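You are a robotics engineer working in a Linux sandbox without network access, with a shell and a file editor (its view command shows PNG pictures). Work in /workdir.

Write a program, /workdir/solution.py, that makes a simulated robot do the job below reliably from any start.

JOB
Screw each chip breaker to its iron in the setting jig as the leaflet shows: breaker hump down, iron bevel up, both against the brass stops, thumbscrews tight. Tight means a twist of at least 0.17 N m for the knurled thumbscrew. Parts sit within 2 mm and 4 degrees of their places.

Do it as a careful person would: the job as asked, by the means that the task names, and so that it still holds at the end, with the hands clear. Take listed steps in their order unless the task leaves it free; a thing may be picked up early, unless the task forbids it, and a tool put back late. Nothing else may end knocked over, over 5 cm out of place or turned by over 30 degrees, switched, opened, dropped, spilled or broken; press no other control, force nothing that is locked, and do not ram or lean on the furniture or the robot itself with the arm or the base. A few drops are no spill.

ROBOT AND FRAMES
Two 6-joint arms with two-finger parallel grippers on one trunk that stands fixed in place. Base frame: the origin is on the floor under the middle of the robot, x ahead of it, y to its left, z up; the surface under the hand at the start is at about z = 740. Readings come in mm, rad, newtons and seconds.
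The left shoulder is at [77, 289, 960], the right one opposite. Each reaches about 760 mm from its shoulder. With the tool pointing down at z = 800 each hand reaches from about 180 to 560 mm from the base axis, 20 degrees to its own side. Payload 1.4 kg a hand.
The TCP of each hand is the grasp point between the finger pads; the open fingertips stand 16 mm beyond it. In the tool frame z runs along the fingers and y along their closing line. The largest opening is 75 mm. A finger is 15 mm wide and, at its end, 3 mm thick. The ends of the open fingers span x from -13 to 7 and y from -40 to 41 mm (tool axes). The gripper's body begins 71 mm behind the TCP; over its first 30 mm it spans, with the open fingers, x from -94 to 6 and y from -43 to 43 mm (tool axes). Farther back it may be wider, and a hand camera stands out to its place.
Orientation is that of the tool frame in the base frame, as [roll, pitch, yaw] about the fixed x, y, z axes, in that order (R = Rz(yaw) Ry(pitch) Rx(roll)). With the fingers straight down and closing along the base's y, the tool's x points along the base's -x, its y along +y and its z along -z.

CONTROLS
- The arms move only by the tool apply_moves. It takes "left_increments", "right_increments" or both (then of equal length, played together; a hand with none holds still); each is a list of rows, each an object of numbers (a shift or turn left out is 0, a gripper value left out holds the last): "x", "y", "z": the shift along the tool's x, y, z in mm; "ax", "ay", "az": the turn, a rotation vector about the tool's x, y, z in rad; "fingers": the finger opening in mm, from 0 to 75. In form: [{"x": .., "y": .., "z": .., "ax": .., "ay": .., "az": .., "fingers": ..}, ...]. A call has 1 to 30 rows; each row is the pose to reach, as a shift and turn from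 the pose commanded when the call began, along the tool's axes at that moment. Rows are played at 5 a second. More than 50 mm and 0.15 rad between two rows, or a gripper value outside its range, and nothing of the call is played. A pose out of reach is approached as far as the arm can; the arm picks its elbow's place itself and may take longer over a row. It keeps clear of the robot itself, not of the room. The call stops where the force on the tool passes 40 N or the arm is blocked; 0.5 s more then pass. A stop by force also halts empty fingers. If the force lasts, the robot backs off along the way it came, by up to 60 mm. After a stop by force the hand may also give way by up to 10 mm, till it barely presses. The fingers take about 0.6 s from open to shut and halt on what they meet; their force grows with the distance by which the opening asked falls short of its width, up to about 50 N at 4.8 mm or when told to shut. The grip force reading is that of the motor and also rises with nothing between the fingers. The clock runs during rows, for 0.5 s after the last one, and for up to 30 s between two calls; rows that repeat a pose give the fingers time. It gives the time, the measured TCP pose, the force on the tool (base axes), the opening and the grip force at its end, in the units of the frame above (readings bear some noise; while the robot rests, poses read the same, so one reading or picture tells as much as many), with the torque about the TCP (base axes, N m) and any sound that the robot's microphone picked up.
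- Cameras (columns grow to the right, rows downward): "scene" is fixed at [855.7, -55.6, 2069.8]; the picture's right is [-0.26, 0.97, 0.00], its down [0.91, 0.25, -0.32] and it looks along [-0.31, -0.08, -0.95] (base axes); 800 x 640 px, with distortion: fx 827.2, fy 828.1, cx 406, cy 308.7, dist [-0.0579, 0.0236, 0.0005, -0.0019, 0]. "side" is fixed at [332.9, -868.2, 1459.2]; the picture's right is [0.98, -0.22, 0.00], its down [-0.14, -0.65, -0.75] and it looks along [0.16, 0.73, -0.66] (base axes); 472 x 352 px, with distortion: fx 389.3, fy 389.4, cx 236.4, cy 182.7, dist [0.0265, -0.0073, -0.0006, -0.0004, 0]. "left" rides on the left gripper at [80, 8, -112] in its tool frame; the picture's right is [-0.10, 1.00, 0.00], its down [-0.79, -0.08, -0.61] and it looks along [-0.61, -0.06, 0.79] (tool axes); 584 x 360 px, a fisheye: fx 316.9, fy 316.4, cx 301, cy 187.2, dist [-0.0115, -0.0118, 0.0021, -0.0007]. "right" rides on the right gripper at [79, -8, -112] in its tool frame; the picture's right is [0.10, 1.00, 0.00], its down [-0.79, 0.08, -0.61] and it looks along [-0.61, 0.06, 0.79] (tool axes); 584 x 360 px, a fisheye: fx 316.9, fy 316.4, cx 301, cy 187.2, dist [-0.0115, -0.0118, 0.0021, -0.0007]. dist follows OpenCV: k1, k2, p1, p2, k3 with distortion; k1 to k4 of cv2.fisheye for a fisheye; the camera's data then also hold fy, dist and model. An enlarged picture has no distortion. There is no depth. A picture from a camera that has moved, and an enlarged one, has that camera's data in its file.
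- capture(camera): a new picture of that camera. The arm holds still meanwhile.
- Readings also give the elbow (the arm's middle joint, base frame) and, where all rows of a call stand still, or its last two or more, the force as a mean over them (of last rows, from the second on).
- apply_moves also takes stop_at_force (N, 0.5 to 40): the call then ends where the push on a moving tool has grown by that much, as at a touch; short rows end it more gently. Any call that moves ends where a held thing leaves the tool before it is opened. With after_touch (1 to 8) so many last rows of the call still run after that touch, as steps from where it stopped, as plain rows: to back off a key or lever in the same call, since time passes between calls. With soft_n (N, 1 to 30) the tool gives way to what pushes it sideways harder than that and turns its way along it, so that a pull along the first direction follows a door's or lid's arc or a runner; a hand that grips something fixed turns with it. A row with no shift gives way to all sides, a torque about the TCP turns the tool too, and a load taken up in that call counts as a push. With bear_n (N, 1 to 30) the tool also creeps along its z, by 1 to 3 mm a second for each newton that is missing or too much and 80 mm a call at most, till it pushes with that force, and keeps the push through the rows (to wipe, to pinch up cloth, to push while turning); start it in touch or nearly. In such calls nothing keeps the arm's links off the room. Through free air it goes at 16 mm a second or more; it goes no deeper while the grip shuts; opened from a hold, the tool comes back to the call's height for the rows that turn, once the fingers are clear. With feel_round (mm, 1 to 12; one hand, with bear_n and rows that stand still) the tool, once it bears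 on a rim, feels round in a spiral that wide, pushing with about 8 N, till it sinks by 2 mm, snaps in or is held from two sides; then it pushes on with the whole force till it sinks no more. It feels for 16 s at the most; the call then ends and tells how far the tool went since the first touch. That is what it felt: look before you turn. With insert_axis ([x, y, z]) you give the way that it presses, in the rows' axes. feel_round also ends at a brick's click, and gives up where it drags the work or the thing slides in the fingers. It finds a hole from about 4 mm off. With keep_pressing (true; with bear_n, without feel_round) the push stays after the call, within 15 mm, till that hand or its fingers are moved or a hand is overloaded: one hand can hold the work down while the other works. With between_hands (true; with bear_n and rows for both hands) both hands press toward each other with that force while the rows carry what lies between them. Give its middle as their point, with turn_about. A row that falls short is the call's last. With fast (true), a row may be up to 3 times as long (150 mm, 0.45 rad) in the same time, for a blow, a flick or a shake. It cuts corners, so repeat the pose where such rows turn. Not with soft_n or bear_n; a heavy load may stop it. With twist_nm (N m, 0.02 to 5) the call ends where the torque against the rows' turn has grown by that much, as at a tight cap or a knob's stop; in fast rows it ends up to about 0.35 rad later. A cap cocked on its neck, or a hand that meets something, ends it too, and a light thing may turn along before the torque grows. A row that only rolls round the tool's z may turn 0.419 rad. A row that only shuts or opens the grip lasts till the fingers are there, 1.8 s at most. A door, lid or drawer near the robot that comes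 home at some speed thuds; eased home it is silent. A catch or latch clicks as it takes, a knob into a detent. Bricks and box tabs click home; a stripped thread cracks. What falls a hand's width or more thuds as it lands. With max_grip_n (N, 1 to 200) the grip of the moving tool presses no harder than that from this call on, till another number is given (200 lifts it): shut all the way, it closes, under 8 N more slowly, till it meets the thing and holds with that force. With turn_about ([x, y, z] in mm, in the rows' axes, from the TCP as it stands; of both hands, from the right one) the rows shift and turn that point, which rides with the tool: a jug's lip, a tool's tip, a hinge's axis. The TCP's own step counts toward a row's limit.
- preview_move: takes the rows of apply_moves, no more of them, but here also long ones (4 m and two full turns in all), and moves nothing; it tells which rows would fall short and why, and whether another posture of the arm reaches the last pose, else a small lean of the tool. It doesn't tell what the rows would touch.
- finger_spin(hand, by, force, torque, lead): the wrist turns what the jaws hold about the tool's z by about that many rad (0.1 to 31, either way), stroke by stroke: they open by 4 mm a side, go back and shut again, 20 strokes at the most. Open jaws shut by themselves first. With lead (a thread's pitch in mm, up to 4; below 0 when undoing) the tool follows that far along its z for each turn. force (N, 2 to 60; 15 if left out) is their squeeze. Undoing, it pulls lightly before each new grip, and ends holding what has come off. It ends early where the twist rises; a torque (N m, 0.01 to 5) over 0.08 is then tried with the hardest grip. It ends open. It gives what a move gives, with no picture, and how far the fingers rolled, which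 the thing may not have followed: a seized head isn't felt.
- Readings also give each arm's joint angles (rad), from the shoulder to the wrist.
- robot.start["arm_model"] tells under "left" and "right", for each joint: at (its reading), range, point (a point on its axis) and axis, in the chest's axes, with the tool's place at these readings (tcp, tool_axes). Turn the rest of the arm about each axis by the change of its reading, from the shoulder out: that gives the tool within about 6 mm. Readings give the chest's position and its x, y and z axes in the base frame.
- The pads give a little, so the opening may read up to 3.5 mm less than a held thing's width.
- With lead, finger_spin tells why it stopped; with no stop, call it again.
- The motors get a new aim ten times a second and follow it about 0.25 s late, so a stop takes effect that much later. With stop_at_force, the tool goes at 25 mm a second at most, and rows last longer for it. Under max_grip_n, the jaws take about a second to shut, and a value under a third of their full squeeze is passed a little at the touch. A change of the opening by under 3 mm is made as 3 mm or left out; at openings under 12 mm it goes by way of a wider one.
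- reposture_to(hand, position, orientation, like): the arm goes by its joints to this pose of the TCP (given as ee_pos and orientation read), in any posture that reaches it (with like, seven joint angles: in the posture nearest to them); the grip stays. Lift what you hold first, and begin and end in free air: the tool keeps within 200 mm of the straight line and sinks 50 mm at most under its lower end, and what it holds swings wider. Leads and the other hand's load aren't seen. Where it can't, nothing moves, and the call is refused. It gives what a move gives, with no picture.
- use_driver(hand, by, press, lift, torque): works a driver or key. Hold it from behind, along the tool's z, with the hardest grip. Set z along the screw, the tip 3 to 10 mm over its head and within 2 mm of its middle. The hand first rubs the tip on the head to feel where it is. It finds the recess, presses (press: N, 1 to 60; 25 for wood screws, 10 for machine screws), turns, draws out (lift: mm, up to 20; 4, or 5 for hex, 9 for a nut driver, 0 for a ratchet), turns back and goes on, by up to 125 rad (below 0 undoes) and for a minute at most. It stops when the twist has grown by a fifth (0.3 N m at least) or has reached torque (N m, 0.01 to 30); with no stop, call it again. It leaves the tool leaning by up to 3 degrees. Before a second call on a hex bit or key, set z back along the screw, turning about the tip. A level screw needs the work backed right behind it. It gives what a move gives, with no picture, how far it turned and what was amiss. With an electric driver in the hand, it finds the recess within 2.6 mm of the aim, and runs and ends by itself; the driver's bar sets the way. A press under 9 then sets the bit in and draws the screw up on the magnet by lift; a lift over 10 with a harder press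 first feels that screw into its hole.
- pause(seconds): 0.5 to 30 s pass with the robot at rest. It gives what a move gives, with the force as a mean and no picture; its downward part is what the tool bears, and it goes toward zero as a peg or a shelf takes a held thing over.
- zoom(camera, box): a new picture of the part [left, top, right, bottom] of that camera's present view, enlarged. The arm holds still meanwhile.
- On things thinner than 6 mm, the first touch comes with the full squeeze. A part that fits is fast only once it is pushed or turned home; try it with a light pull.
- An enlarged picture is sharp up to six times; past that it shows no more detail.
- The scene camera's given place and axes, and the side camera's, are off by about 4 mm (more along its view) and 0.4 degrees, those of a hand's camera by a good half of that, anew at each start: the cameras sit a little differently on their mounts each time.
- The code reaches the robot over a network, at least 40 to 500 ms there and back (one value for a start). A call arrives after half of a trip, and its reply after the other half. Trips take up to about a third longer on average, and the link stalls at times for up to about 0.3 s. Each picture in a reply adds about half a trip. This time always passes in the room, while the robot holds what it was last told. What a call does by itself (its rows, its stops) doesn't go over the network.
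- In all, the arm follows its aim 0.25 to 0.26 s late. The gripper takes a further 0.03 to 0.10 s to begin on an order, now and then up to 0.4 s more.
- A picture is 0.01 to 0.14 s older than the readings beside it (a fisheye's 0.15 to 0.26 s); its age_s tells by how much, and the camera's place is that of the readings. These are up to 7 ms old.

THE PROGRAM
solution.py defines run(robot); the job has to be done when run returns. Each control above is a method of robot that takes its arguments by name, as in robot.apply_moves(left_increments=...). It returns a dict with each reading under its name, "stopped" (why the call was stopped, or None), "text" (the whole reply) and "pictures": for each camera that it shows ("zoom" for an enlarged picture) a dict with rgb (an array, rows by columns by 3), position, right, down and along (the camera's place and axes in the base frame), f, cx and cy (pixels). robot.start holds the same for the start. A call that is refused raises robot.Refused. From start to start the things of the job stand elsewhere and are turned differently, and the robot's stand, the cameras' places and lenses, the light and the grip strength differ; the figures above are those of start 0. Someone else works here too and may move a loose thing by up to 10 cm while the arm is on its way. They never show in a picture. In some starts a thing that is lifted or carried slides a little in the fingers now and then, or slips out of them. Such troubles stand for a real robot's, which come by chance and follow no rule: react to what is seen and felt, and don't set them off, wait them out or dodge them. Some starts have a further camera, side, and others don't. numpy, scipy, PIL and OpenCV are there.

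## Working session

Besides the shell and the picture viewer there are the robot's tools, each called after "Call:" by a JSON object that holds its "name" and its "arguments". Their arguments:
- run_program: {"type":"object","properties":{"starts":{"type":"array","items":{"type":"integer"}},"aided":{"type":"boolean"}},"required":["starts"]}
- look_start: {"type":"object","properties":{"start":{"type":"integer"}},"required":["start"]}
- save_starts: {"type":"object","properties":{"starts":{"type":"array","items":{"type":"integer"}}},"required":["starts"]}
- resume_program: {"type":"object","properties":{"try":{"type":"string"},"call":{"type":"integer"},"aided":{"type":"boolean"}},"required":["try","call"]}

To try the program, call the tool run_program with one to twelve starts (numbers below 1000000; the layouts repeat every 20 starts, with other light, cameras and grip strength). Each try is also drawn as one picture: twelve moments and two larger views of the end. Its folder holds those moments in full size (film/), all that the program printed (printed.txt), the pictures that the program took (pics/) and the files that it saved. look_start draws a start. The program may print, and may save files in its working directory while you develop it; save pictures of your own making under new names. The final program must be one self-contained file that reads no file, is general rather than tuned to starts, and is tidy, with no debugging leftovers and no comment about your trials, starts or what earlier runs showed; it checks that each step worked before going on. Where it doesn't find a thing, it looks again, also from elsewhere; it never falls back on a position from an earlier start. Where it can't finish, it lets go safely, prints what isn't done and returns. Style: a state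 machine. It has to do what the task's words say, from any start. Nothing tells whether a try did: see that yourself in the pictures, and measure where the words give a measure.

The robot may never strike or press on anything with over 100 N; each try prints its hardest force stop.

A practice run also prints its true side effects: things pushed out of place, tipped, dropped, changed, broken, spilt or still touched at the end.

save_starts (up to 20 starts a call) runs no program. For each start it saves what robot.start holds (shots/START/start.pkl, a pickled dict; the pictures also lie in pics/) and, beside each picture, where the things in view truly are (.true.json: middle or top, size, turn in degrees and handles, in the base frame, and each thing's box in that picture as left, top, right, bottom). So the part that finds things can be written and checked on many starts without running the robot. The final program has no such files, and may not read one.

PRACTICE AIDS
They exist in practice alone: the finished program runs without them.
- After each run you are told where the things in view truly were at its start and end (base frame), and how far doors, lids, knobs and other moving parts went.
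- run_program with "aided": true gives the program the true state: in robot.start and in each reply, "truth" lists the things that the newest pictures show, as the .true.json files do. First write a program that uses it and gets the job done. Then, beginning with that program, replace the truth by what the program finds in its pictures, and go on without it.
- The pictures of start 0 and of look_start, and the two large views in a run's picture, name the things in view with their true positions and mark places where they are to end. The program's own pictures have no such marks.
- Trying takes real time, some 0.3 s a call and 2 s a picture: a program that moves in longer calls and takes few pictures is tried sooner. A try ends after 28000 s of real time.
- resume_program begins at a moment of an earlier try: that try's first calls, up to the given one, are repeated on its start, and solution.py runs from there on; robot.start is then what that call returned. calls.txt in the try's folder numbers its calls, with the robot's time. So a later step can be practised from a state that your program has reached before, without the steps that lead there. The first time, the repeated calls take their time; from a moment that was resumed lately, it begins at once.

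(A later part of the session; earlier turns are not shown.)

View /workdir/v/sc0.png

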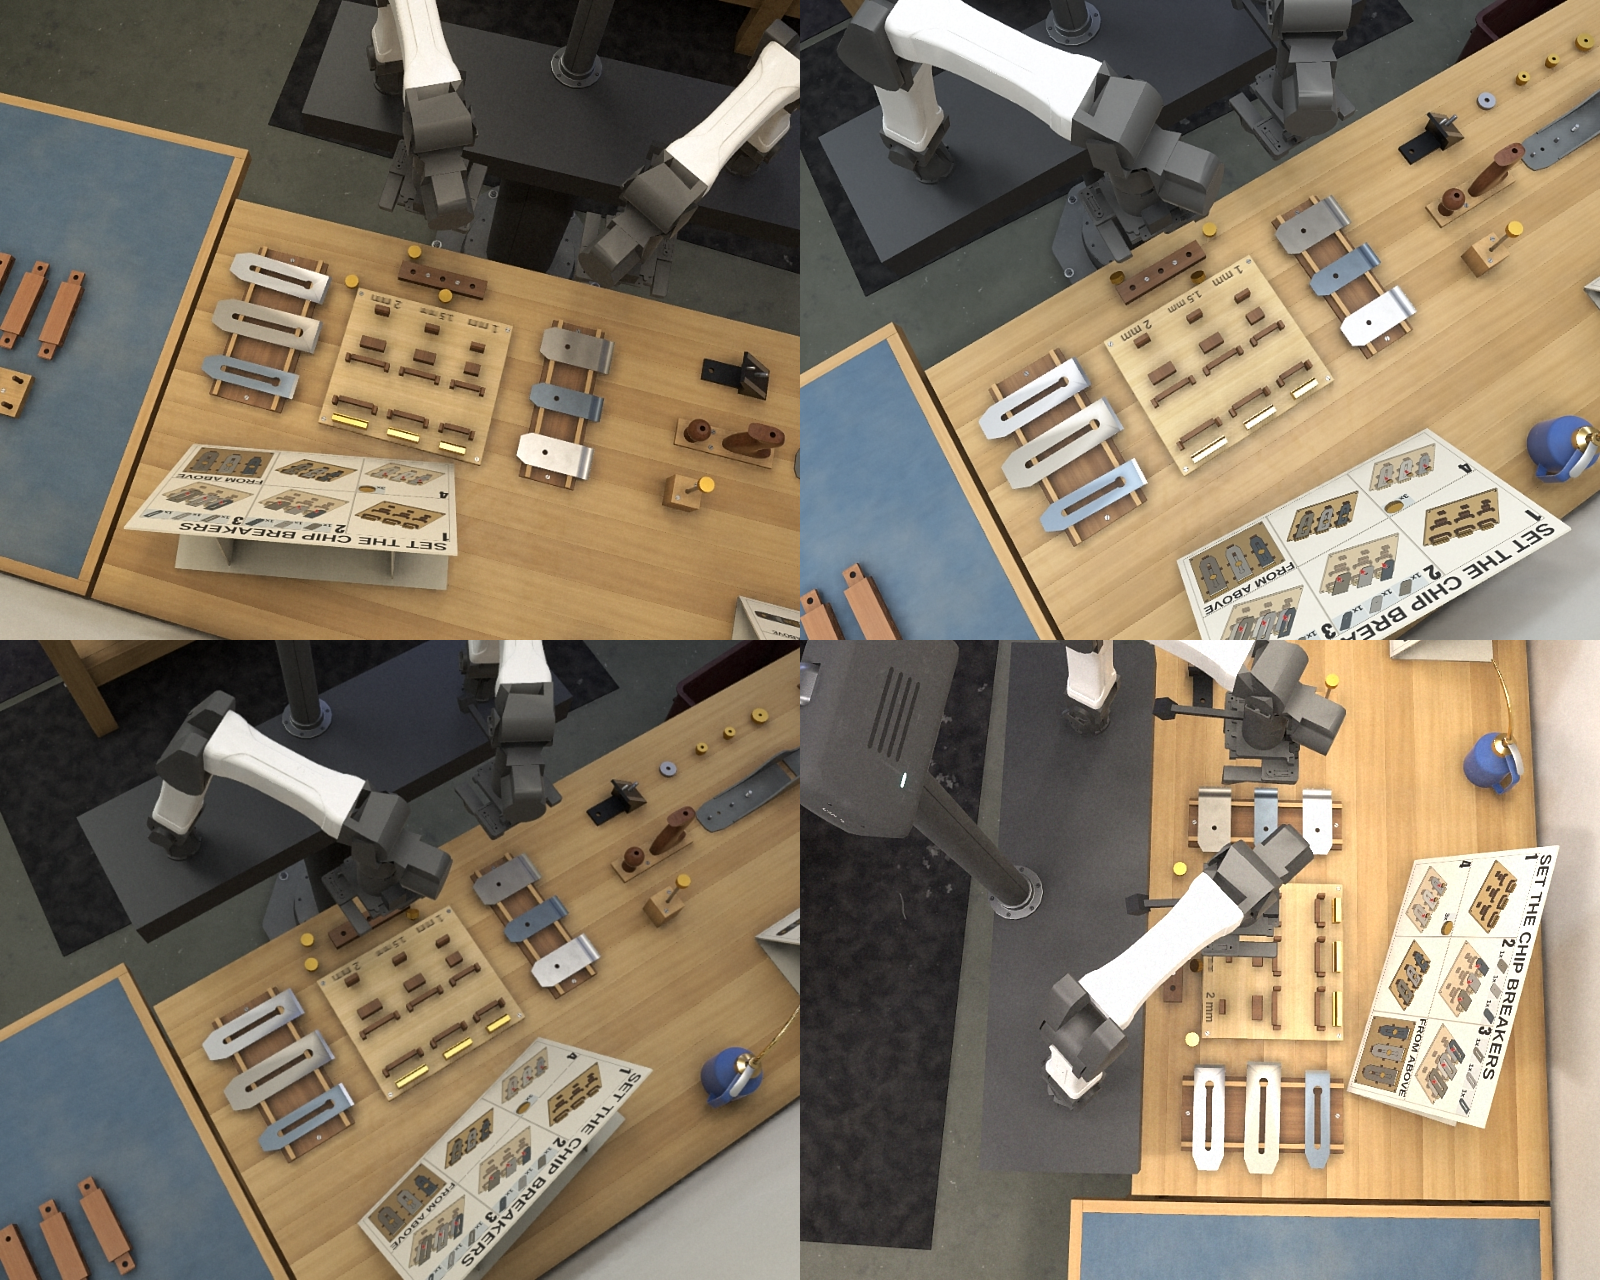

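```bash
cd /workdir; python3 -c "
import json,glob,pickle
for s in range(20):
    d=pickle.load(open(f'shots/{s}/start.pkl','rb'))
    T=json.load(open(f'shots/{s}/pics/000_scene.true.json'))['things']
    o=[t for t in T if t['name']=='narrow chip breaker']
    c=o[0]['centre'] if o else [0,0,0]
    print('start',s,list(d['pictures']),'nb',c, 'cam',d['pictures']['scene']['position'],d['pictures']['scene']['f'])
    print('     irons',[(t['name'][0],t['centre'][0]-c[0],t['centre'][1]-c[1],t['yaw'],t['tilt']) for t in T if 'iron' in t['name']])
    print('     brk',[(t['name'][0],t['centre'][0]-c[0],t['centre'][1]-c[1],t['yaw'],t['tilt']) for t in T if 'chip breaker' in t['name']])
    print('     scr',[(t['centre'][0]-c[0],t['centre'][1]-c[1],t['centre'][2],t['yaw'],t['tilt']) for t in T if 'thumb' in t['name']])
"
cat > solution.py <<'E'
import numpy as np, cv2
def run(robot):
    def sv(n,r,k='zoom'):
        cv2.imwrite(n+'.png', r['pictures'][k]['rgb'][...,::-1]); print(n,{a:(b.shape if a=='rgb' else b) for a,b in r['pictures'][k].items()})
    sv('leaf', robot.zoom(camera='scene', box=[110,420,470,590]))
    sv('leaf1', robot.zoom(camera='scene', box=[120,430,300,560]))
    sv('leaf2', robot.zoom(camera='scene', box=[280,430,470,560]))
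    sv('jig', robot.zoom(camera='scene', box=[310,270,530,470]))
    sv('jig2', robot.zoom(camera='scene', box=[320,340,450,450]))
    sv('scr', robot.zoom(camera='scene', box=[370,220,500,320]))
    sv('irons', robot.zoom(camera='scene', box=[190,240,350,420]))
    sv('brk', robot.zoom(camera='scene', box=[490,310,640,500]))
    sv('sleaf', robot.zoom(camera='side', box=[260,60,472,290]))
    sv('sjig', robot.zoom(camera='side', box=[160,120,320,330]))
    sv('rjig', robot.zoom(camera='right', box=[200,50,440,290]))
E
```

```text
start 0 ['scene', 'right', 'left', 'side'] nb [510.0, 110.0, 756.0] cam [ 855.7  -55.6 2069.8] 827.2
     irons [('n', 90.0, -510.0, -90.0, 0), ('m', -87.0, -514.0, -93.0, 0), ('w', 0.0, -510.0, -90.0, 0)]
     brk [('n', 0.0, 0.0, -90.0, 0), ('m', 90.0, 0.0, -90.0, 0), ('w', -90.0, 0.0, -90.0, 0)]
     scr [(-191.0, -304.0, 749.0, 173.0, 0), (-126.0, -233.0, 749.0, -34.0, 0), (-111.0, -393.0, 749.0, -156.0, 0)]
start 1 ['scene', 'right', 'left', 'side'] nb [510.0, 160.0, 756.0] cam [ 687.7 -201.3 1765.3] 672.3
     irons [('n', 90.0, -508.0, -93.0, 0), ('m', -80.0, -513.0, -90.0, 0), ('w', 0.0, -510.0, -90.0, 0)]
     brk [('n', 0.0, 0.0, -90.0, 0), ('m', 90.0, 0.0, -90.0, 0), ('w', -90.0, 0.0, -90.0, 0)]
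     scr [(-113.0, -200.0, 748.0, -102.0, 44), (-173.0, -142.0, 749.0, -60.0, 0), (-181.0, -309.0, 748.0, -54.0, 44)]
start 2 ['scene', 'right', 'left', 'side'] nb [460.0, 160.0, 756.0] cam [ 784.7 -304.9 2056.3] 801.4
     irons [('n', 90.0, -510.0, -90.0, 0), ('m', -90.0, -510.0, -90.0, 0), ('w', 0.0, -510.0, -90.0, 0)]
     brk [('n', 0.0, 0.0, -90.0, 0), ('m', 90.0, 0.0, -90.0, 0), ('w', -90.0, 0.0, -90.0, 0)]
     scr [(-123.0, -176.0, 748.0, -133.0, 44), (-134.0, -373.0, 749.0, -148.0, 0), (-177.0, -357.0, 749.0, 3.0, 0)]
start 3 ['scene', 'right', 'left', 'side'] nb [360.0, 160.0, 756.0] cam [ 258.9 -283.3 2144.1] 827.2
     irons [('n', 90.0, -510.0, -90.0, 0), ('m', -90.0, -510.0, -90.0, 0), ('w', -1.0, -509.0, -91.0, 0)]
     brk [('n', 0.0, 0.0, -90.0, 0), ('m', 90.0, 0.0, -90.0, 0), ('w', -90.0, 0.0, -90.0, 0), ('c', 294.0, -291.0, -107.0, 0)]
     scr [(-148.0, -90.0, 749.0, 26.0, 0), (-114.0, -257.0, 748.0, -14.0, 44), (-120.0, -383.0, 749.0, 4.0, 0)]
start 4 ['scene', 'right', 'left', 'side'] nb [560.0, 60.0, 756.0] cam [ 525.4 -225.3 1805.2] 565.6
     irons [('n', 90.0, -510.0, -90.0, 0), ('m', -88.0, -514.0, -90.0, 0), ('w', 0.0, -510.0, -90.0, 0)]
     brk [('n', 0.0, 0.0, -90.0, 0), ('m', 90.0, 0.0, -90.0, 0), ('w', -90.0, 0.0, -90.0, 0)]
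     scr [(-179.0, -204.0, 748.0, -125.0, 44), (-193.0, -293.0, 749.0, 56.0, 0), (-177.0, -422.0, 749.0, 35.0, 0)]
start 5 ['scene', 'right', 'left', 'side'] nb [410.0, 110.0, 756.0] cam [-142.8 -206.6 2073.3] 827.2
     irons [('n', 90.0, -510.0, -90.0, 0), ('m', -90.0, -510.0, -90.0, 0), ('w', 0.0, -510.0, -90.0, 0)]
     brk [('n', 0.0, 0.0, -90.0, 0), ('m', 90.0, 0.0, -90.0, 0), ('w', -90.0, 0.0, -90.0, 0), ('c', 245.0, -329.0, -92.0, 0)]
     scr [(-111.0, -103.0, 748.0, 52.0, 44), (-179.0, -172.0, 748.0, 91.0, 45), (-155.0, -297.0, 756.0, -90.0, 0)]
start 6 ['scene', 'right', 'left', 'side'] nb [460.0, 110.0, 756.0] cam [ 672.8 -106.4 1751.2] 677.5
     irons [('n', 90.0, -510.0, -90.0, 0), ('m', -90.0, -510.0, -90.0, 0), ('w', -8.0, -509.0, -94.0, 0)]
     brk [('n', 0.0, 0.0, -90.0, 0), ('m', 90.0, 0.0, -90.0, 0), ('w', -90.0, 0.0, -90.0, 0)]
     scr [(-198.0, -109.0, 749.0, -50.0, 0), (-155.0, -245.0, 756.0, -90.0, 0), (-157.0, -352.0, 749.0, -147.0, 0)]
start 7 ['scene', 'right', 'left', 'side'] nb [510.0, 260.0, 756.0] cam [ 158.5 -113.9 2106.8] 827.2
     irons [('n', 90.0, -510.0, -90.0, 0), ('m', -90.0, -510.0, -90.0, 0), ('w', 0.0, -510.0, -90.0, 0)]
     brk [('n', 0.0, 0.0, -90.0, 0), ('m', 90.0, 0.0, -90.0, 0), ('w', -90.0, 0.0, -90.0, 0)]
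     scr [(-162.0, -70.0, 749.0, 179.0, 0), (-126.0, -129.0, 751.0, 94.0, 90), (-148.0, -400.0, 749.0, 144.0, 0)]
start 8 ['scene', 'right', 'left', 'side'] nb [410.0, 110.0, 756.0] cam [ 227.  -128.5 1797. ] 714.4
     irons [('n', 90.0, -510.0, -90.0, 0), ('m', -90.0, -510.0, -90.0, 0), ('w', 0.0, -510.0, -90.0, 0)]
     brk [('n', 0.0, 0.0, -90.0, 0), ('m', 90.0, 0.0, -90.0, 0), ('w', -90.0, 0.0, -90.0, 0)]
     scr [(-154.0, -86.0, 749.0, -70.0, 0), (-119.0, -248.0, 749.0, 66.0, 0), (-123.0, -328.0, 749.0, 103.0, 0)]
start 9 ['scene', 'right', 'left', 'side'] nb [410.0, 160.0, 756.0] cam [ 369.1 -148.5 1812.6] 622.9
     irons [('n', 90.0, -510.0, -90.0, 0), ('m', -90.0, -510.0, -90.0, 0), ('w', 0.0, -510.0, -90.0, 0)]
     brk [('n', 0.0, 0.0, -90.0, 0), ('m', 90.0, 0.0, -90.0, 0), ('w', -90.0, 0.0, -90.0, 0), ('c', 270.0, -204.0, -91.0, 0)]
     scr [(-165.0, -69.0, 749.0, 84.0, 0), (-120.0, -236.0, 751.0, -85.0, 90), (-135.0, -386.0, 749.0, 16.0, 0)]
start 10 ['scene', 'right', 'left', 'side'] nb [510.0, 60.0, 756.0] cam [ 746.9  -71.4 2218.5] 827.2
     irons [('n', 90.0, -510.0, -90.0, 0), ('m', -77.0, -499.0, -92.0, 0), ('w', 0.0, -510.0, -90.0, 0)]
     brk [('n', 0.0, 0.0, -90.0, 0), ('m', 90.0, 0.0, -90.0, 0), ('w', -90.0, 0.0, -90.0, 0)]
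     scr [(-133.0, -127.0, 749.0, 137.0, 0), (-125.0, -217.0, 749.0, 71.0, 0), (-120.0, -293.0, 751.0, -99.0, 90)]
start 11 ['scene', 'right', 'left', 'side'] nb [460.0, 110.0, 756.0] cam [ 272.6 -262.4 1774.7] 677.9
     irons [('n', 90.0, -510.0, -90.0, 0), ('m', -93.0, -494.0, -90.0, 0), ('w', 9.0, -510.0, -93.0, 0)]
     brk [('n', 0.0, 0.0, -90.0, 0), ('m', 90.0, 0.0, -90.0, 0), ('w', -90.0, 0.0, -90.0, 0)]
     scr [(-147.0, -136.0, 749.0, -101.0, 0), (-113.0, -266.0, 748.0, -21.0, 44), (-178.0, -356.0, 749.0, 78.0, 0)]
start 12 ['scene', 'right', 'left', 'side'] nb [510.0, 160.0, 756.0] cam [ 124.7  -71.1 1761.8] 620.9
     irons [('n', 78.0, -510.0, -92.0, 0), ('m', -93.0, -495.0, -89.0, 0), ('w', 0.0, -510.0, -90.0, 0)]
     brk [('n', 0.0, 0.0, -90.0, 0), ('m', 90.0, 0.0, -90.0, 0), ('w', -90.0, 0.0, -90.0, 0)]
     scr [(-180.0, -68.0, 749.0, -58.0, 0), (-179.0, -233.0, 748.0, -14.0, 44), (-155.0, -297.0, 756.0, -90.0, 0)]
start 13 ['scene', 'right', 'left', 'side'] nb [460.0, 210.0, 756.0] cam [ 529.5   -8.3 1785.3] 611.5
     irons [('n', 79.0, -512.0, -90.0, 0), ('m', -80.0, -512.0, -87.0, 0), ('w', 0.0, -510.0, -90.0, 0)]
     brk [('n', 0.0, 0.0, -90.0, 0), ('m', 90.0, 0.0, -90.0, 0), ('w', -90.0, 0.0, -90.0, 0)]
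     scr [(-161.0, -114.0, 749.0, 108.0, 0), (-184.0, -270.0, 749.0, 127.0, 0), (-132.0, -357.0, 749.0, 165.0, 0)]
start 14 ['scene', 'right', 'left', 'side'] nb [410.0, 210.0, 756.0] cam [  88.   -72.9 1757.6] 727.9
     irons [('n', 70.0, -511.0, -89.0, 0), ('m', -90.0, -510.0, -90.0, 0), ('w', -10.0, -508.0, -92.0, 0)]
     brk [('n', 0.0, 0.0, -90.0, 0), ('m', 90.0, 0.0, -90.0, 0), ('w', -90.0, 0.0, -90.0, 0)]
     scr [(-126.0, -132.0, 749.0, 70.0, 0), (-128.0, -209.0, 749.0, -136.0, 2), (-145.0, -347.0, 749.0, -89.0, 0)]
start 15 ['scene', 'right', 'left', 'side'] nb [460.0, 110.0, 756.0] cam [ 695.6 -114.1 1735.2] 722.8
     irons [('n', 90.0, -510.0, -90.0, 0), ('m', -84.0, -499.0, -92.0, 0), ('w', 11.0, -508.0, -89.0, 0)]
     brk [('n', 0.0, 0.0, -90.0, 0), ('m', 90.0, 0.0, -90.0, 0), ('w', -90.0, 0.0, -90.0, 0)]
     scr [(-127.0, -166.0, 749.0, 88.0, 0), (-129.0, -98.0, 749.0, -147.0, 0), (-151.0, -352.0, 749.0, 145.0, 0)]
start 16 ['scene', 'right', 'left', 'side'] nb [460.0, 210.0, 756.0] cam [ 671.  -131.4 1738.2] 618.5
     irons [('n', 90.0, -510.0, -90.0, 0), ('m', -90.0, -510.0, -90.0, 0), ('w', 0.0, -510.0, -90.0, 0)]
     brk [('n', 0.0, 0.0, -90.0, 0), ('m', 90.0, 0.0, -90.0, 0), ('w', -90.0, 0.0, -90.0, 0)]
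     scr [(-191.0, -125.0, 749.0, -19.0, 0), (-155.0, -245.0, 756.0, -90.0, 0), (-125.0, -305.0, 749.0, -109.0, 0)]
start 17 ['scene', 'right', 'left', 'side'] nb [560.0, 210.0, 756.0] cam [ 247.9 -106.4 1794.5] 684.7
     irons [('n', 90.0, -510.0, -90.0, 0), ('m', -90.0, -510.0, -90.0, 0), ('w', 0.0, -510.0, -90.0, 0)]
     brk [('n', 0.0, 0.0, -90.0, 0), ('m', 90.0, 0.0, -90.0, 0), ('w', -90.0, 0.0, -90.0, 0)]
     scr [(-181.0, -185.0, 748.0, 107.0, 44), (-155.0, -245.0, 756.0, -90.0, 0), (-180.0, -355.0, 749.0, 75.0, 0)]
start 18 ['scene', 'right', 'left', 'side'] nb [510.0, 110.0, 756.0] cam [ 253.1 -261.1 1783.9] 697.7
     irons [('n', 89.0, -509.0, -92.0, 0), ('m', -94.0, -510.0, -90.0, 0), ('w', 0.0, -510.0, -90.0, 0)]
     brk [('n', 0.0, 0.0, -90.0, 0), ('m', 90.0, 0.0, -90.0, 0), ('w', -90.0, 0.0, -90.0, 0)]
     scr [(-178.0, -90.0, 749.0, -169.0, 0), (-131.0, -179.0, 749.0, -168.0, 46), (-160.0, -389.0, 749.0, 132.0, 0)]
start 19 ['scene', 'right', 'left', 'side'] nb [460.0, 160.0, 756.0] cam [ 105.5  -71.2 1781.2] 713.8
     irons [('n', 90.0, -510.0, -90.0, 0), ('m', -90.0, -510.0, -90.0, 0), ('w', 2.0, -510.0, -93.0, 0)]
     brk [('n', 0.0, 0.0, -90.0, 0), ('m', 90.0, 0.0, -90.0, 0), ('w', -90.0, 0.0, -90.0, 0), ('c', 268.0, -244.0, -94.0, 0)]
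     scr [(-162.0, -107.0, 749.0, 53.0, 0), (-116.0, -236.0, 748.0, 75.0, 44), (-150.0, -375.0, 749.0, -66.0, 0)]
```

Call:
{"name": "run_program", "arguments": {"starts": [0], "aided": true}}

```text
start 0: the program ran to its end; ended at 7 s after 11 calls; force stops 0; side effects: none; picture: runs/002_start0/film.png
truly, at the start (base frame, mm): narrow chip breaker middle [510.0, 110.0, 756.0], turned -90.0 degrees; narrow plane iron middle [600.0, -400.0, 757.0], turned -90.0 degrees; medium chip breaker middle [600.0, 110.0, 756.0], turned -90.0 degrees; medium plane iron middle [423.0, -404.0, 757.0], turned -93.0 degrees; wide chip breaker middle [420.0, 110.0, 756.0], turned -90.0 degrees; wide plane iron middle [510.0, -400.0, 757.0], turned -90.0 degrees; knurled thumbscrew middle [319.0, -194.0, 749.0], turned 173.0 degrees; knurled thumbscrew middle [384.0, -123.0, 749.0], turned -34.0 degrees; knurled thumbscrew middle [399.0, -283.0, 749.0], turned -156.0 degrees; plane knob middle [510.0, 320.0, 774.0], turned -90.0 degrees; plane frog middle [395.0, 382.0, 752.0], turned -90.0 degrees; knurled handle bolt middle [610.0, 315.0, 812.0], turned -90.0 degrees; plane handle middle [510.0, 406.0, 805.0], turned -90.0 degrees
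truly, at the end (base frame, mm): narrow chip breaker middle [510.0, 110.0, 756.0], turned -90.0 degrees; narrow plane iron middle [600.0, -400.0, 757.0], turned -90.0 degrees; medium chip breaker middle [600.0, 110.0, 756.0], turned -90.0 degrees; medium plane iron middle [423.0, -404.0, 757.0], turned -93.0 degrees; wide chip breaker middle [420.0, 110.0, 756.0], turned -90.0 degrees; wide plane iron middle [510.0, -400.0, 757.0], turned -90.0 degrees; knurled thumbscrew middle [319.0, -194.0, 749.0], turned 173.0 degrees; knurled thumbscrew middle [384.0, -123.0, 749.0], turned -34.0 degrees; knurled thumbscrew middle [399.0, -283.0, 749.0], turned -156.0 degrees; plane knob middle [510.0, 320.0, 774.0], turned -90.0 degrees; plane frog middle [395.0, 382.0, 752.0], turned -90.0 degrees; knurled handle bolt middle [610.0, 315.0, 812.0], turned -90.0 degrees; plane handle middle [510.0, 406.0, 805.0], turned -90.0 degrees
9141,  0.2478, -0.3211]), 'along': array([-0.3099, -0.084 , -0.947 ]), 'f': 3629.0, 'cx': 1265.6, 'cy': -502.3, 'age_s': 0.078, 'rgb': (640, 800, 3)}
leaf2 {'position': array([ 855.7,  -55.6, 2069.8]), 'right': array([-0.2616,  0.9652,  0.    ]), 'down': array([ 0.9141,  0.2478, -0.3211]), 'along': array([-0.3099, -0.084 , -0.947 ]), 'f': 3462.6, 'cx': 529.7, 'cy': -462.1, 'age_s': 0.076, 'rgb': (640, 800, 3)}
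jig {'position': array([ 855.7,  -55.6, 2069.8]), 'right': array([-0.2616,  0.9652,  0.    ]), 'down': array([ 0.9141,  0.2478, -0.3211]), 'along': array([-0.3099, -0.084 , -0.947 ]), 'f': 2640.8, 'cx': 354.4, 'cy': 123.7, 'age_s': 0.083, 'rgb': (640, 800, 3)}
jig2 {'position': array([ 855.7,  -55.6, 2069.8]), 'right': array([-0.2616,  0.9652,  0.    ]), 'down': array([ 0.9141,  0.2478, -0.3211]), 'along': array([-0.3099, -0.084 , -0.947 ]), 'f': 4806.5, 'cx': 521.7, 'cy': -181.9, 'age_s': 0.077, 'rgb': (640, 800, 3)}
scr {'position': array([ 855.7,  -55.6, 2069.8]), 'right': array([-0.2616,  0.9652,  0.    ]), 'down': array([ 0.9141,  0.2478, -0.3211]), 'along': array([-0.3099, -0.084 , -0.947 ]), 'f': 5081.9, 'cx': 220.9, 'cy': 557.9, 'age_s': 0.097, 'rgb': (640, 800, 3)}
irons {'position': array([ 855.7,  -55.6, 2069.8]), 'right': array([-0.2616,  0.9652,  0.    ]), 'down': array([ 0.9141,  0.2478, -0.3211]), 'along': array([-0.3099, -0.084 , -0.947 ]), 'f': 2933.3, 'cx': 883.3, 'cy': 244.2, 'age_s': 0.094, 'rgb': (640, 800, 3)}
brk {'position': array([ 855.7,  -55.6, 2069.8]), 'right': array([-0.2616,  0.9652,  0.    ]), 'down': array([ 0.9141,  0.2478, -0.3211]), 'along': array([-0.3099, -0.084 , -0.947 ]), 'f': 2766.4, 'cx': -135.7, 'cy': -4.3, 'age_s': 0.088, 'rgb': (640, 800, 3)}
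sleaf {'position': array([ 332.9, -868.2, 1459.2]), 'right': array([ 0.9766, -0.2151,  0.    ]), 'down': array([-0.1428, -0.6484, -0.7478]), 'along': array([ 0.1609,  0.7303, -0.664 ]), 'f': 595.3, 'cx': 95.8, 'cy': 186.9, 'age_s': 0.1, 'rgb': (351, 472, 3)}
sjig {'position': array([ 332.9, -868.2, 1459.2]), 'right': array([ 0.9766, -0.2151,  0.    ]), 'down': array([-0.1428, -0.6484, -0.7478]), 'along': array([ 0.1609,  0.7303, -0.664 ]), 'f': 652.0, 'cx': 229.8, 'cy': 104.8, 'age_s': 0.081, 'rgb': (351, 472, 3)}
rjig {'position': array([ 218.7, -159.4, 1119. ]), 'right': array([-0.1018,  0.9948,  0.0059]), 'down': array([0.7852, 0.0768, 0.6144]), 'along': array([ 0.6108,  0.0672, -0.7889]), 'f': 674.2, 'cx': 240.2, 'cy': 338.6, 'age_s': 0.24, 'rgb': (584, 584, 3)}
```

```bash
cd /workdir; ls -R runs/002_start0 | head -60; cd runs/002_start0; python3 -c "
import cv2,numpy as np
a=cv2.imread('leaf1.png')[::-1,::-1];b=cv2.imread('leaf2.png')[::-1,::-1]
cv2.imwrite('/workdir/v/a.png',np.hstack([b,a]))
cv2.imwrite('/workdir/v/b.png',np.vstack([np.hstack([cv2.imread('jig.png'),cv2.imread('jig2.png')]),np.hstack([cv2.imread('irons.png'),cv2.imread('brk.png')])]))
"
```

```text
runs/002_start0:
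brk.png
calls.txt
film
film.png
irons.png
jig.png
jig2.png
leaf.png
leaf1.png
leaf2.png
pics
printed.txt
rjig.png
scr.png
sjig.png
sleaf.png
solution.py

runs/002_start0/film:
00_0s.png
01_0s.png
02_0s.png
03_5s.png
04_5s.png
05_5s.png
06_5s.png
07_5s.png
08_5s.png
09_7s.png
10_7s.png
11_7s.png

runs/002_start0/pics:
000_left.json
000_left.png
000_right.json
000_right.png
000_scene.json
000_scene.png
000_side.json
000_side.png
001_zoom.json
001_zoom.png
002_zoom.json
002_zoom.png
003_zoom.json
003_zoom.png
004_zoom.json
004_zoom.png
005_zoom.json
005_zoom.png
006_zoom.json
006_zoom.png
007_zoom.json
007_zoom.png
008_zoom.json
008_zoom.png
009_zoom.json
009_zoom.png
```

View /workdir/v/a.png

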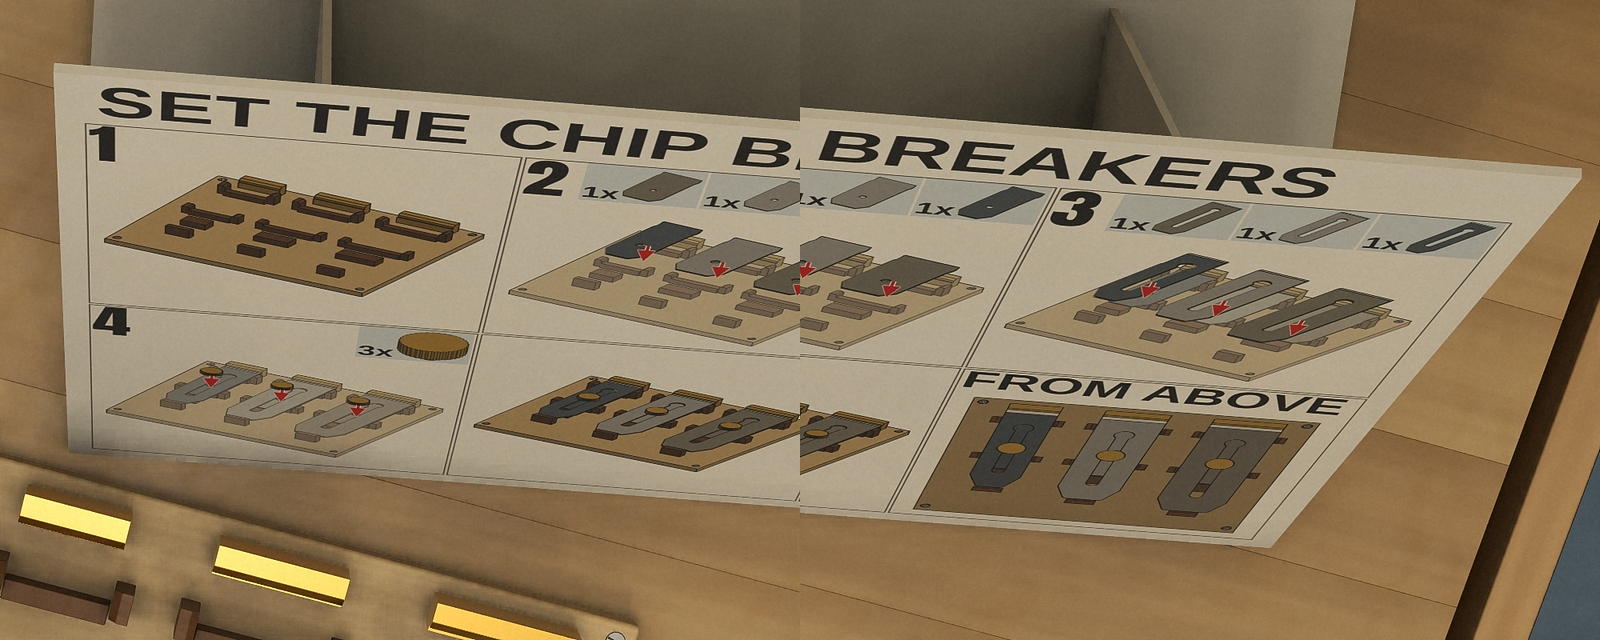

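View /workdir/v/b.png

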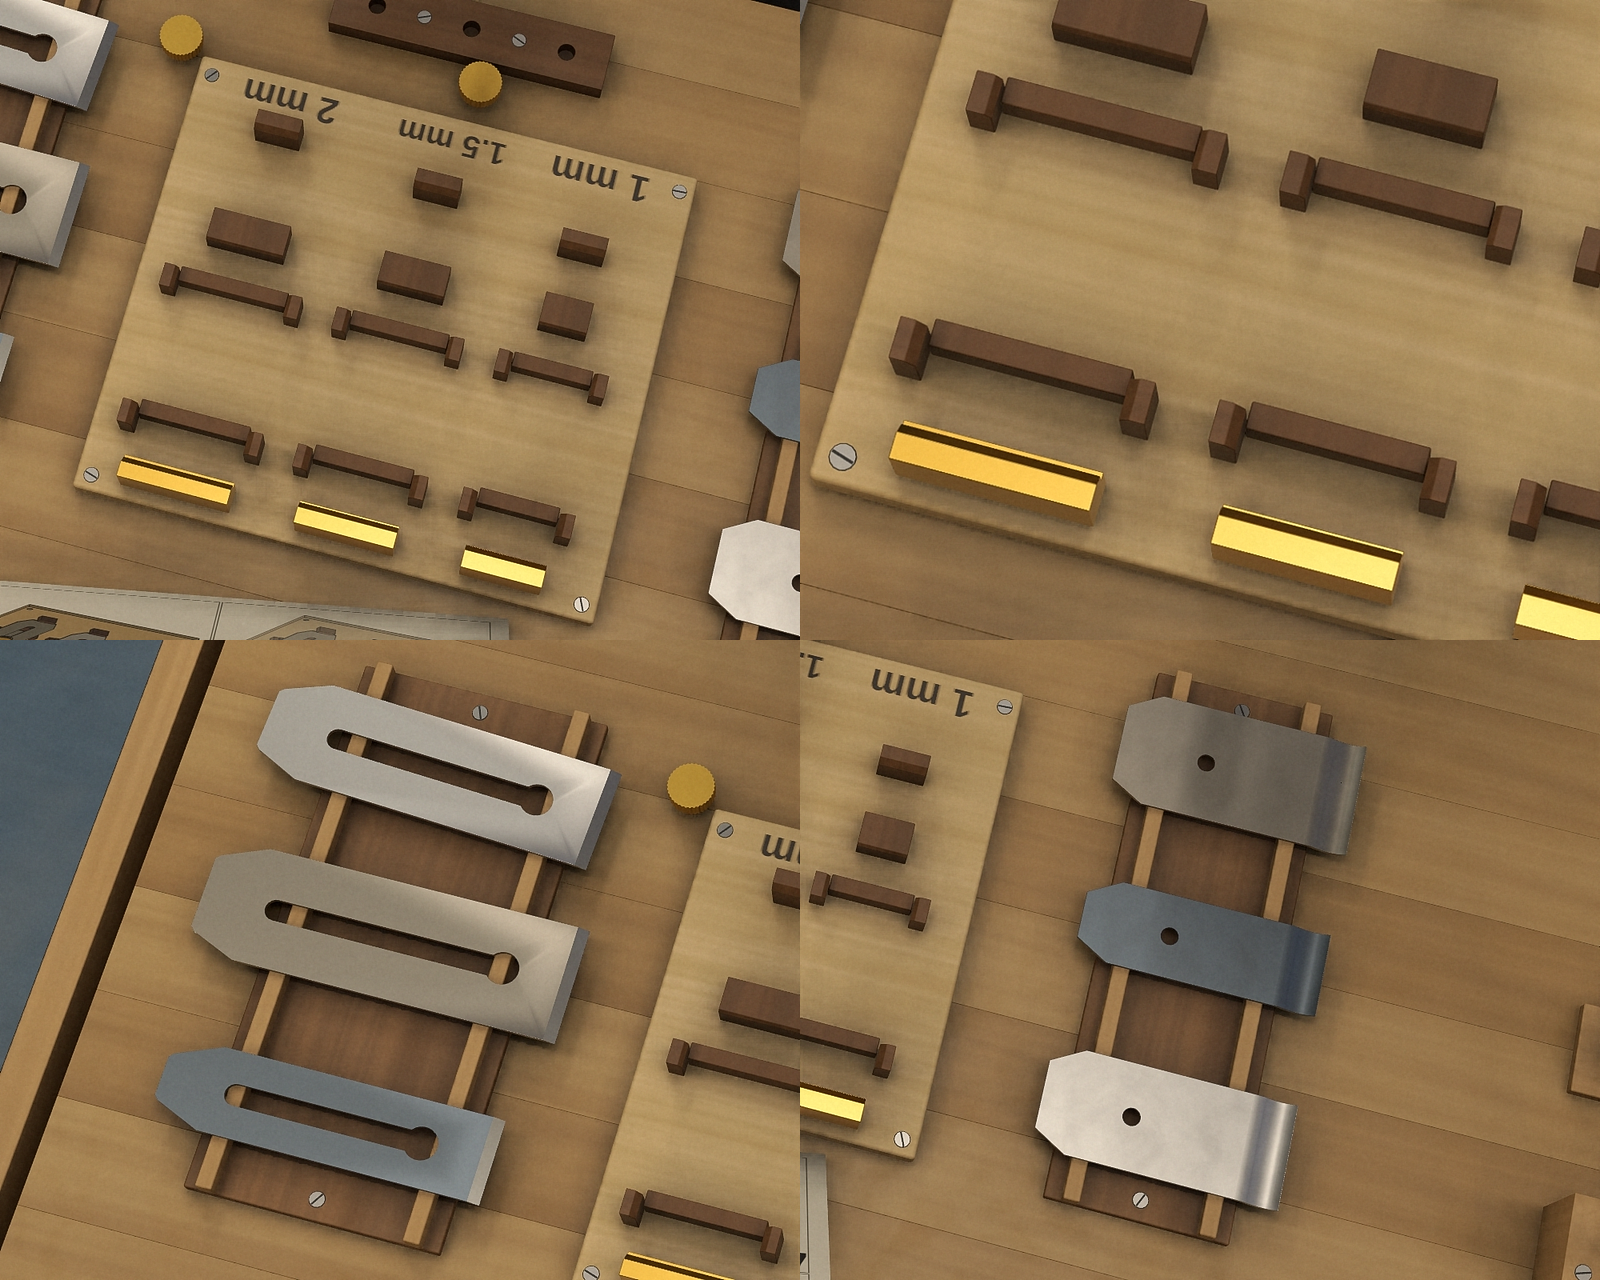

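Call:
{"name": "look_start", "arguments": {"start": 7}}

```text
time_s: 0.0
left_ee_pos: [344.8, 308.5, 967.3]
left_orientation: [-3.136, 0.0, 3.138]
left_force: [0.3, 0.1, 0.3]
left_wrist_torque: [-0.03, -0.02, 0.01]
left_grip_width: 75.0
left_gripper_force: 0.1
left_joint angles: [-0.028, 0.216, 0.0, 1.634, 1.29, 1.566, -0.031]
left_elbow: [137.0, 302.0, 1218.0]
right_ee_pos: [272.7, -22.3, 967.6]
right_orientation: [3.138, 0.002, -3.14]
right_force: [-0.7, -0.4, -0.6]
right_wrist_torque: [-0.02, -0.02, -0.03]
right_grip_width: 75.0
right_gripper_force: 0.0
right_joint angles: [0.824, 0.41, 0.0, 1.379, 1.351, 1.569, 0.822]
right_elbow: [145.1, -208.0, 1202.2]
chest position: [0.0, 0.1, 960.0]
chest axes: [[1.0, 0.0, 0.0], [0.0, 1.0, 0.0], [0.0, 0.0, 1.0]]
pictures: runs/003_start7/pics/000_scene.png, runs/003_start7/pics/000_right.png, runs/003_start7/pics/000_left.png, runs/003_start7/pics/000_side.png
```

View /workdir/runs/002_start0/film.png

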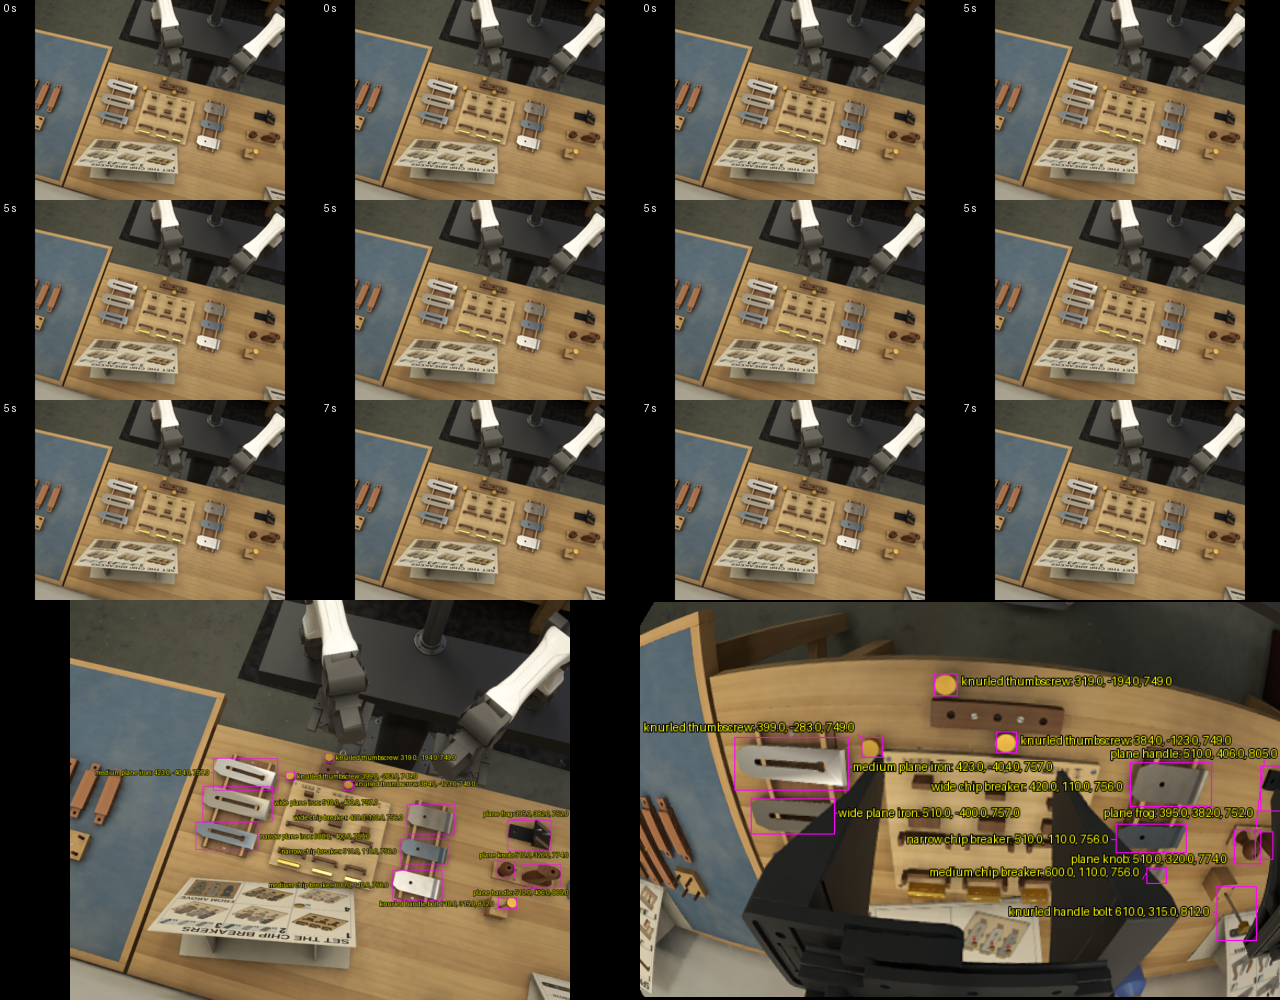

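```bash
cd /workdir; cat runs/002_start0/calls.txt; cd runs/002_start0; python3 -c "
import cv2,numpy as np
def r(n,h=640):
    i=cv2.imread(n); return cv2.resize(i,(i.shape[1]*h//i.shape[0],h),interpolation=cv2.INTER_CUBIC)
cv2.imwrite('/workdir/v/a.png',np.hstack([r('sjig.png'),r('rjig.png')]))
"
```

```text
1 0.2 s zoom
2 0.8 s zoom
3 1.5 s zoom
4 2.1 s zoom
5 2.8 s zoom
6 3.4 s zoom
7 4.0 s zoom
8 4.7 s zoom
9 5.3 s zoom
10 6.0 s zoom
11 6.6 s zoom
```

View /workdir/v/a.png

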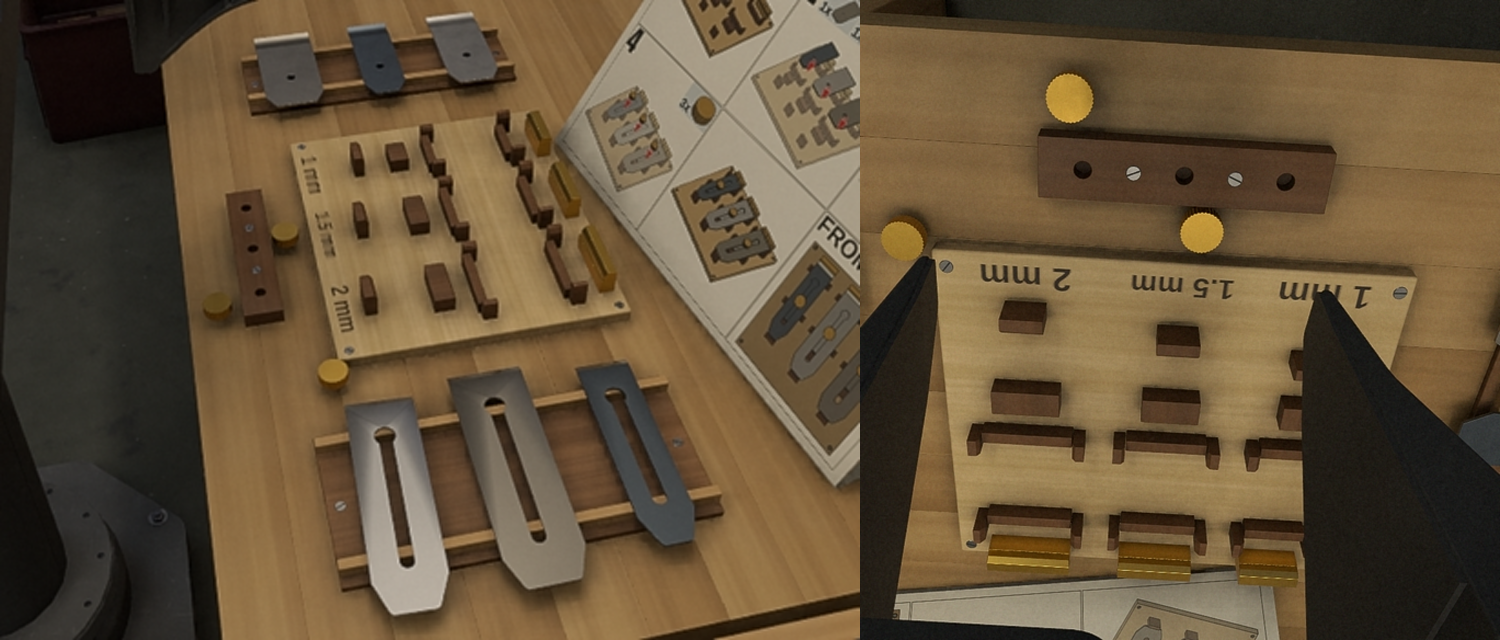

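```bash
cd /workdir; cat > solution.py <<'E'
import numpy as np, cv2, os, sys, time, pickle
def run(robot):
    print(os.getcwd(), os.path.exists('/workdir/shots'), os.listdir('.'), sys.version, os.cpu_count())
    print([a for a in dir(robot) if not a.startswith('__')])
    t=time.time()
    r=robot.apply_moves(right_increments=[{'z':40},{'z':80},{'z':120,'x':-30},{'z':120,'x':-60}])
    print(time.time()-t, list(r), list(r['pictures'])); print(r['text'])
    t=time.time()
    r=robot.apply_moves(right_increments=[{'z':1}])
    print(time.time()-t, list(r['pictures'])); print(r['text'])
    t=time.time()
    r=robot.preview_move(right_increments=[{'z':1,'x':-500}])
    print(time.time()-t, r)
    t=time.time()
    r=robot.pause(seconds=0.5)
    print(time.time()-t, list(r['pictures'])); print(r['right_ee_pos'])
    t=time.time()
    r=robot.capture(camera='right')
    print(time.time()-t, list(r), list(r['pictures'])); print(r['text'])
    print(r['truth'])
E
```

```text
(no output)
```

Call:
{"name": "run_program", "arguments": {"starts": [0], "aided": true}}

```text
start 0: the program ran to its end; ended at 5 s after 5 calls; force stops 0; side effects: none; picture: runs/004_start0/film.png
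truly, at the start (base frame, mm): narrow chip breaker middle [510.0, 110.0, 756.0], turned -90.0 degrees; narrow plane iron middle [600.0, -400.0, 757.0], turned -90.0 degrees; medium chip breaker middle [600.0, 110.0, 756.0], turned -90.0 degrees; medium plane iron middle [423.0, -404.0, 757.0], turned -93.0 degrees; wide chip breaker middle [420.0, 110.0, 756.0], turned -90.0 degrees; wide plane iron middle [510.0, -400.0, 757.0], turned -90.0 degrees; knurled thumbscrew middle [319.0, -194.0, 749.0], turned 173.0 degrees; knurled thumbscrew middle [384.0, -123.0, 749.0], turned -34.0 degrees; knurled thumbscrew middle [399.0, -283.0, 749.0], turned -156.0 degrees; plane knob middle [510.0, 320.0, 774.0], turned -90.0 degrees; plane frog middle [395.0, 382.0, 752.0], turned -90.0 degrees; knurled handle bolt middle [610.0, 315.0, 812.0], turned -90.0 degrees; plane handle middle [510.0, 406.0, 805.0], turned -90.0 degrees
truly, at the end (base frame, mm): narrow chip breaker middle [510.0, 110.0, 756.0], turned -90.0 degrees; narrow plane iron middle [600.0, -400.0, 757.0], turned -90.0 degrees; medium chip breaker middle [600.0, 110.0, 756.0], turned -90.0 degrees; medium plane iron middle [423.0, -404.0, 757.0], turned -93.0 degrees; wide chip breaker middle [420.0, 110.0, 756.0], turned -90.0 degrees; wide plane iron middle [510.0, -400.0, 757.0], turned -90.0 degrees; knurled thumbscrew middle [319.0, -194.0, 749.0], turned 173.0 degrees; knurled thumbscrew middle [384.0, -123.0, 749.0], turned -34.0 degrees; knurled thumbscrew middle [399.0, -283.0, 749.0], turned -156.0 degrees; plane knob middle [510.0, 320.0, 774.0], turned -90.0 degrees; plane frog middle [395.0, 382.0, 752.0], turned -90.0 degrees; knurled handle bolt middle [610.0, 315.0, 812.0], turned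 -90.0 degrees; plane handle middle [510.0, 406.0, 805.0], turned -90.0 degrees; chip breaker leaflet middle [785.0, -230.0, 873.0], turned -79.0 degrees
lane handle', 'centre': [510.0, 406.0, 805.0], 'size': [76.0, 24.0, 114.0], 'yaw': -90.0, 'tilt': 0, 'foot_top_z': [748.0, 862.0]}, {'name': 'chip breaker leaflet', 'centre': [785.0, -230.0, 873.0], 'size': [420.0, 193.0, 265.0], 'yaw': -79.0, 'tilt': 0, 'foot_top_z': [740.0, 1005.0]}], 'pictures': {}}
0.8782472610473633 []
[358.3, -150.3, 886.9]
1.3998172283172607 ['stopped', 'text', 'taken', 'truth', 'pictures'] ['right']
taken
[{'name': 'narrow chip breaker', 'centre': [510.0, 110.0, 756.0], 'size': [118.0, 41.0, 5.0], 'yaw': -90.0, 'tilt': 0, 'foot_top_z': [753.0, 758.0]}, {'name': 'narrow plane iron', 'centre': [600.0, -400.0, 757.0], 'size': [160.0, 41.0, 3.0], 'yaw': -90.0, 'tilt': 0, 'foot_top_z': [756.0, 759.0]}, {'name': 'medium chip breaker', 'centre': [600.0, 110.0, 756.0], 'size': [118.0, 51.0, 5.0], 'yaw': -90.0, 'tilt': 0, 'foot_top_z': [753.0, 758.0]}, {'name': 'medium plane iron', 'centre': [423.0, -404.0, 757.0], 'size': [172.0, 51.0, 3.0], 'yaw': -93.0, 'tilt': 0, 'foot_top_z': [756.0, 759.0]}, {'name': 'wide chip breaker', 'centre': [420.0, 110.0, 756.0], 'size': [118.0, 57.0, 5.0], 'yaw': -90.0, 'tilt': 0, 'foot_top_z': [753.0, 758.0]}, {'name': 'wide plane iron', 'centre': [510.0, -400.0, 757.0], 'size': [182.0, 57.0, 3.0], 'yaw': -90.0, 'tilt': 0, 'foot_top_z': [756.0, 759.0]}, {'name': 'knurled thumbscrew', 'centre': [319.0, -194.0, 749.0], 'size': [23.0, 23.0, 17.0], 'yaw': 173.0, 'tilt': 0, 'foot_top_z': [740.0, 757.0]}, {'name': 'knurled thumbscrew', 'centre': [384.0, -123.0, 749.0], 'size': [23.0, 23.0, 17.0], 'yaw': -34.0, 'tilt': 0, 'foot_top_z': [740.0, 757.0]}, {'name': 'knurled thumbscrew',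 'centre': [399.0, -283.0, 749.0], 'size': [23.0, 23.0, 17.0], 'yaw': -156.0, 'tilt': 0, 'foot_top_z': [740.0, 757.0]}, {'name': 'plane knob', 'centre': [510.0, 320.0, 774.0], 'size': [35.0, 35.0, 52.0], 'yaw': -90.0, 'tilt': 0, 'foot_top_z': [748.0, 800.0]}, {'name': 'plane frog', 'centre': [395.0, 382.0, 752.0], 'size': [90.0, 52.0, 102.0], 'yaw': -90.0, 'tilt': 45, 'foot_top_z': [684.0, 820.0]}, {'name': 'knurled handle bolt', 'centre': [610.0, 315.0, 812.0], 'size': [22.0, 22.0, 132.0], 'yaw': -90.0, 'tilt': 0, 'foot_top_z': [746.0, 878.0]}, {'name': 'plane handle', 'centre': [510.0, 406.0, 805.0], 'size': [76.0, 24.0, 114.0], 'yaw': -90.0, 'tilt': 0, 'foot_top_z': [748.0, 862.0]}, {'name': 'chip breaker leaflet', 'centre': [785.0, -230.0, 873.0], 'size': [420.0, 193.0, 265.0], 'yaw': -79.0, 'tilt': 0, 'foot_top_z': [740.0, 1005.0]}]
```

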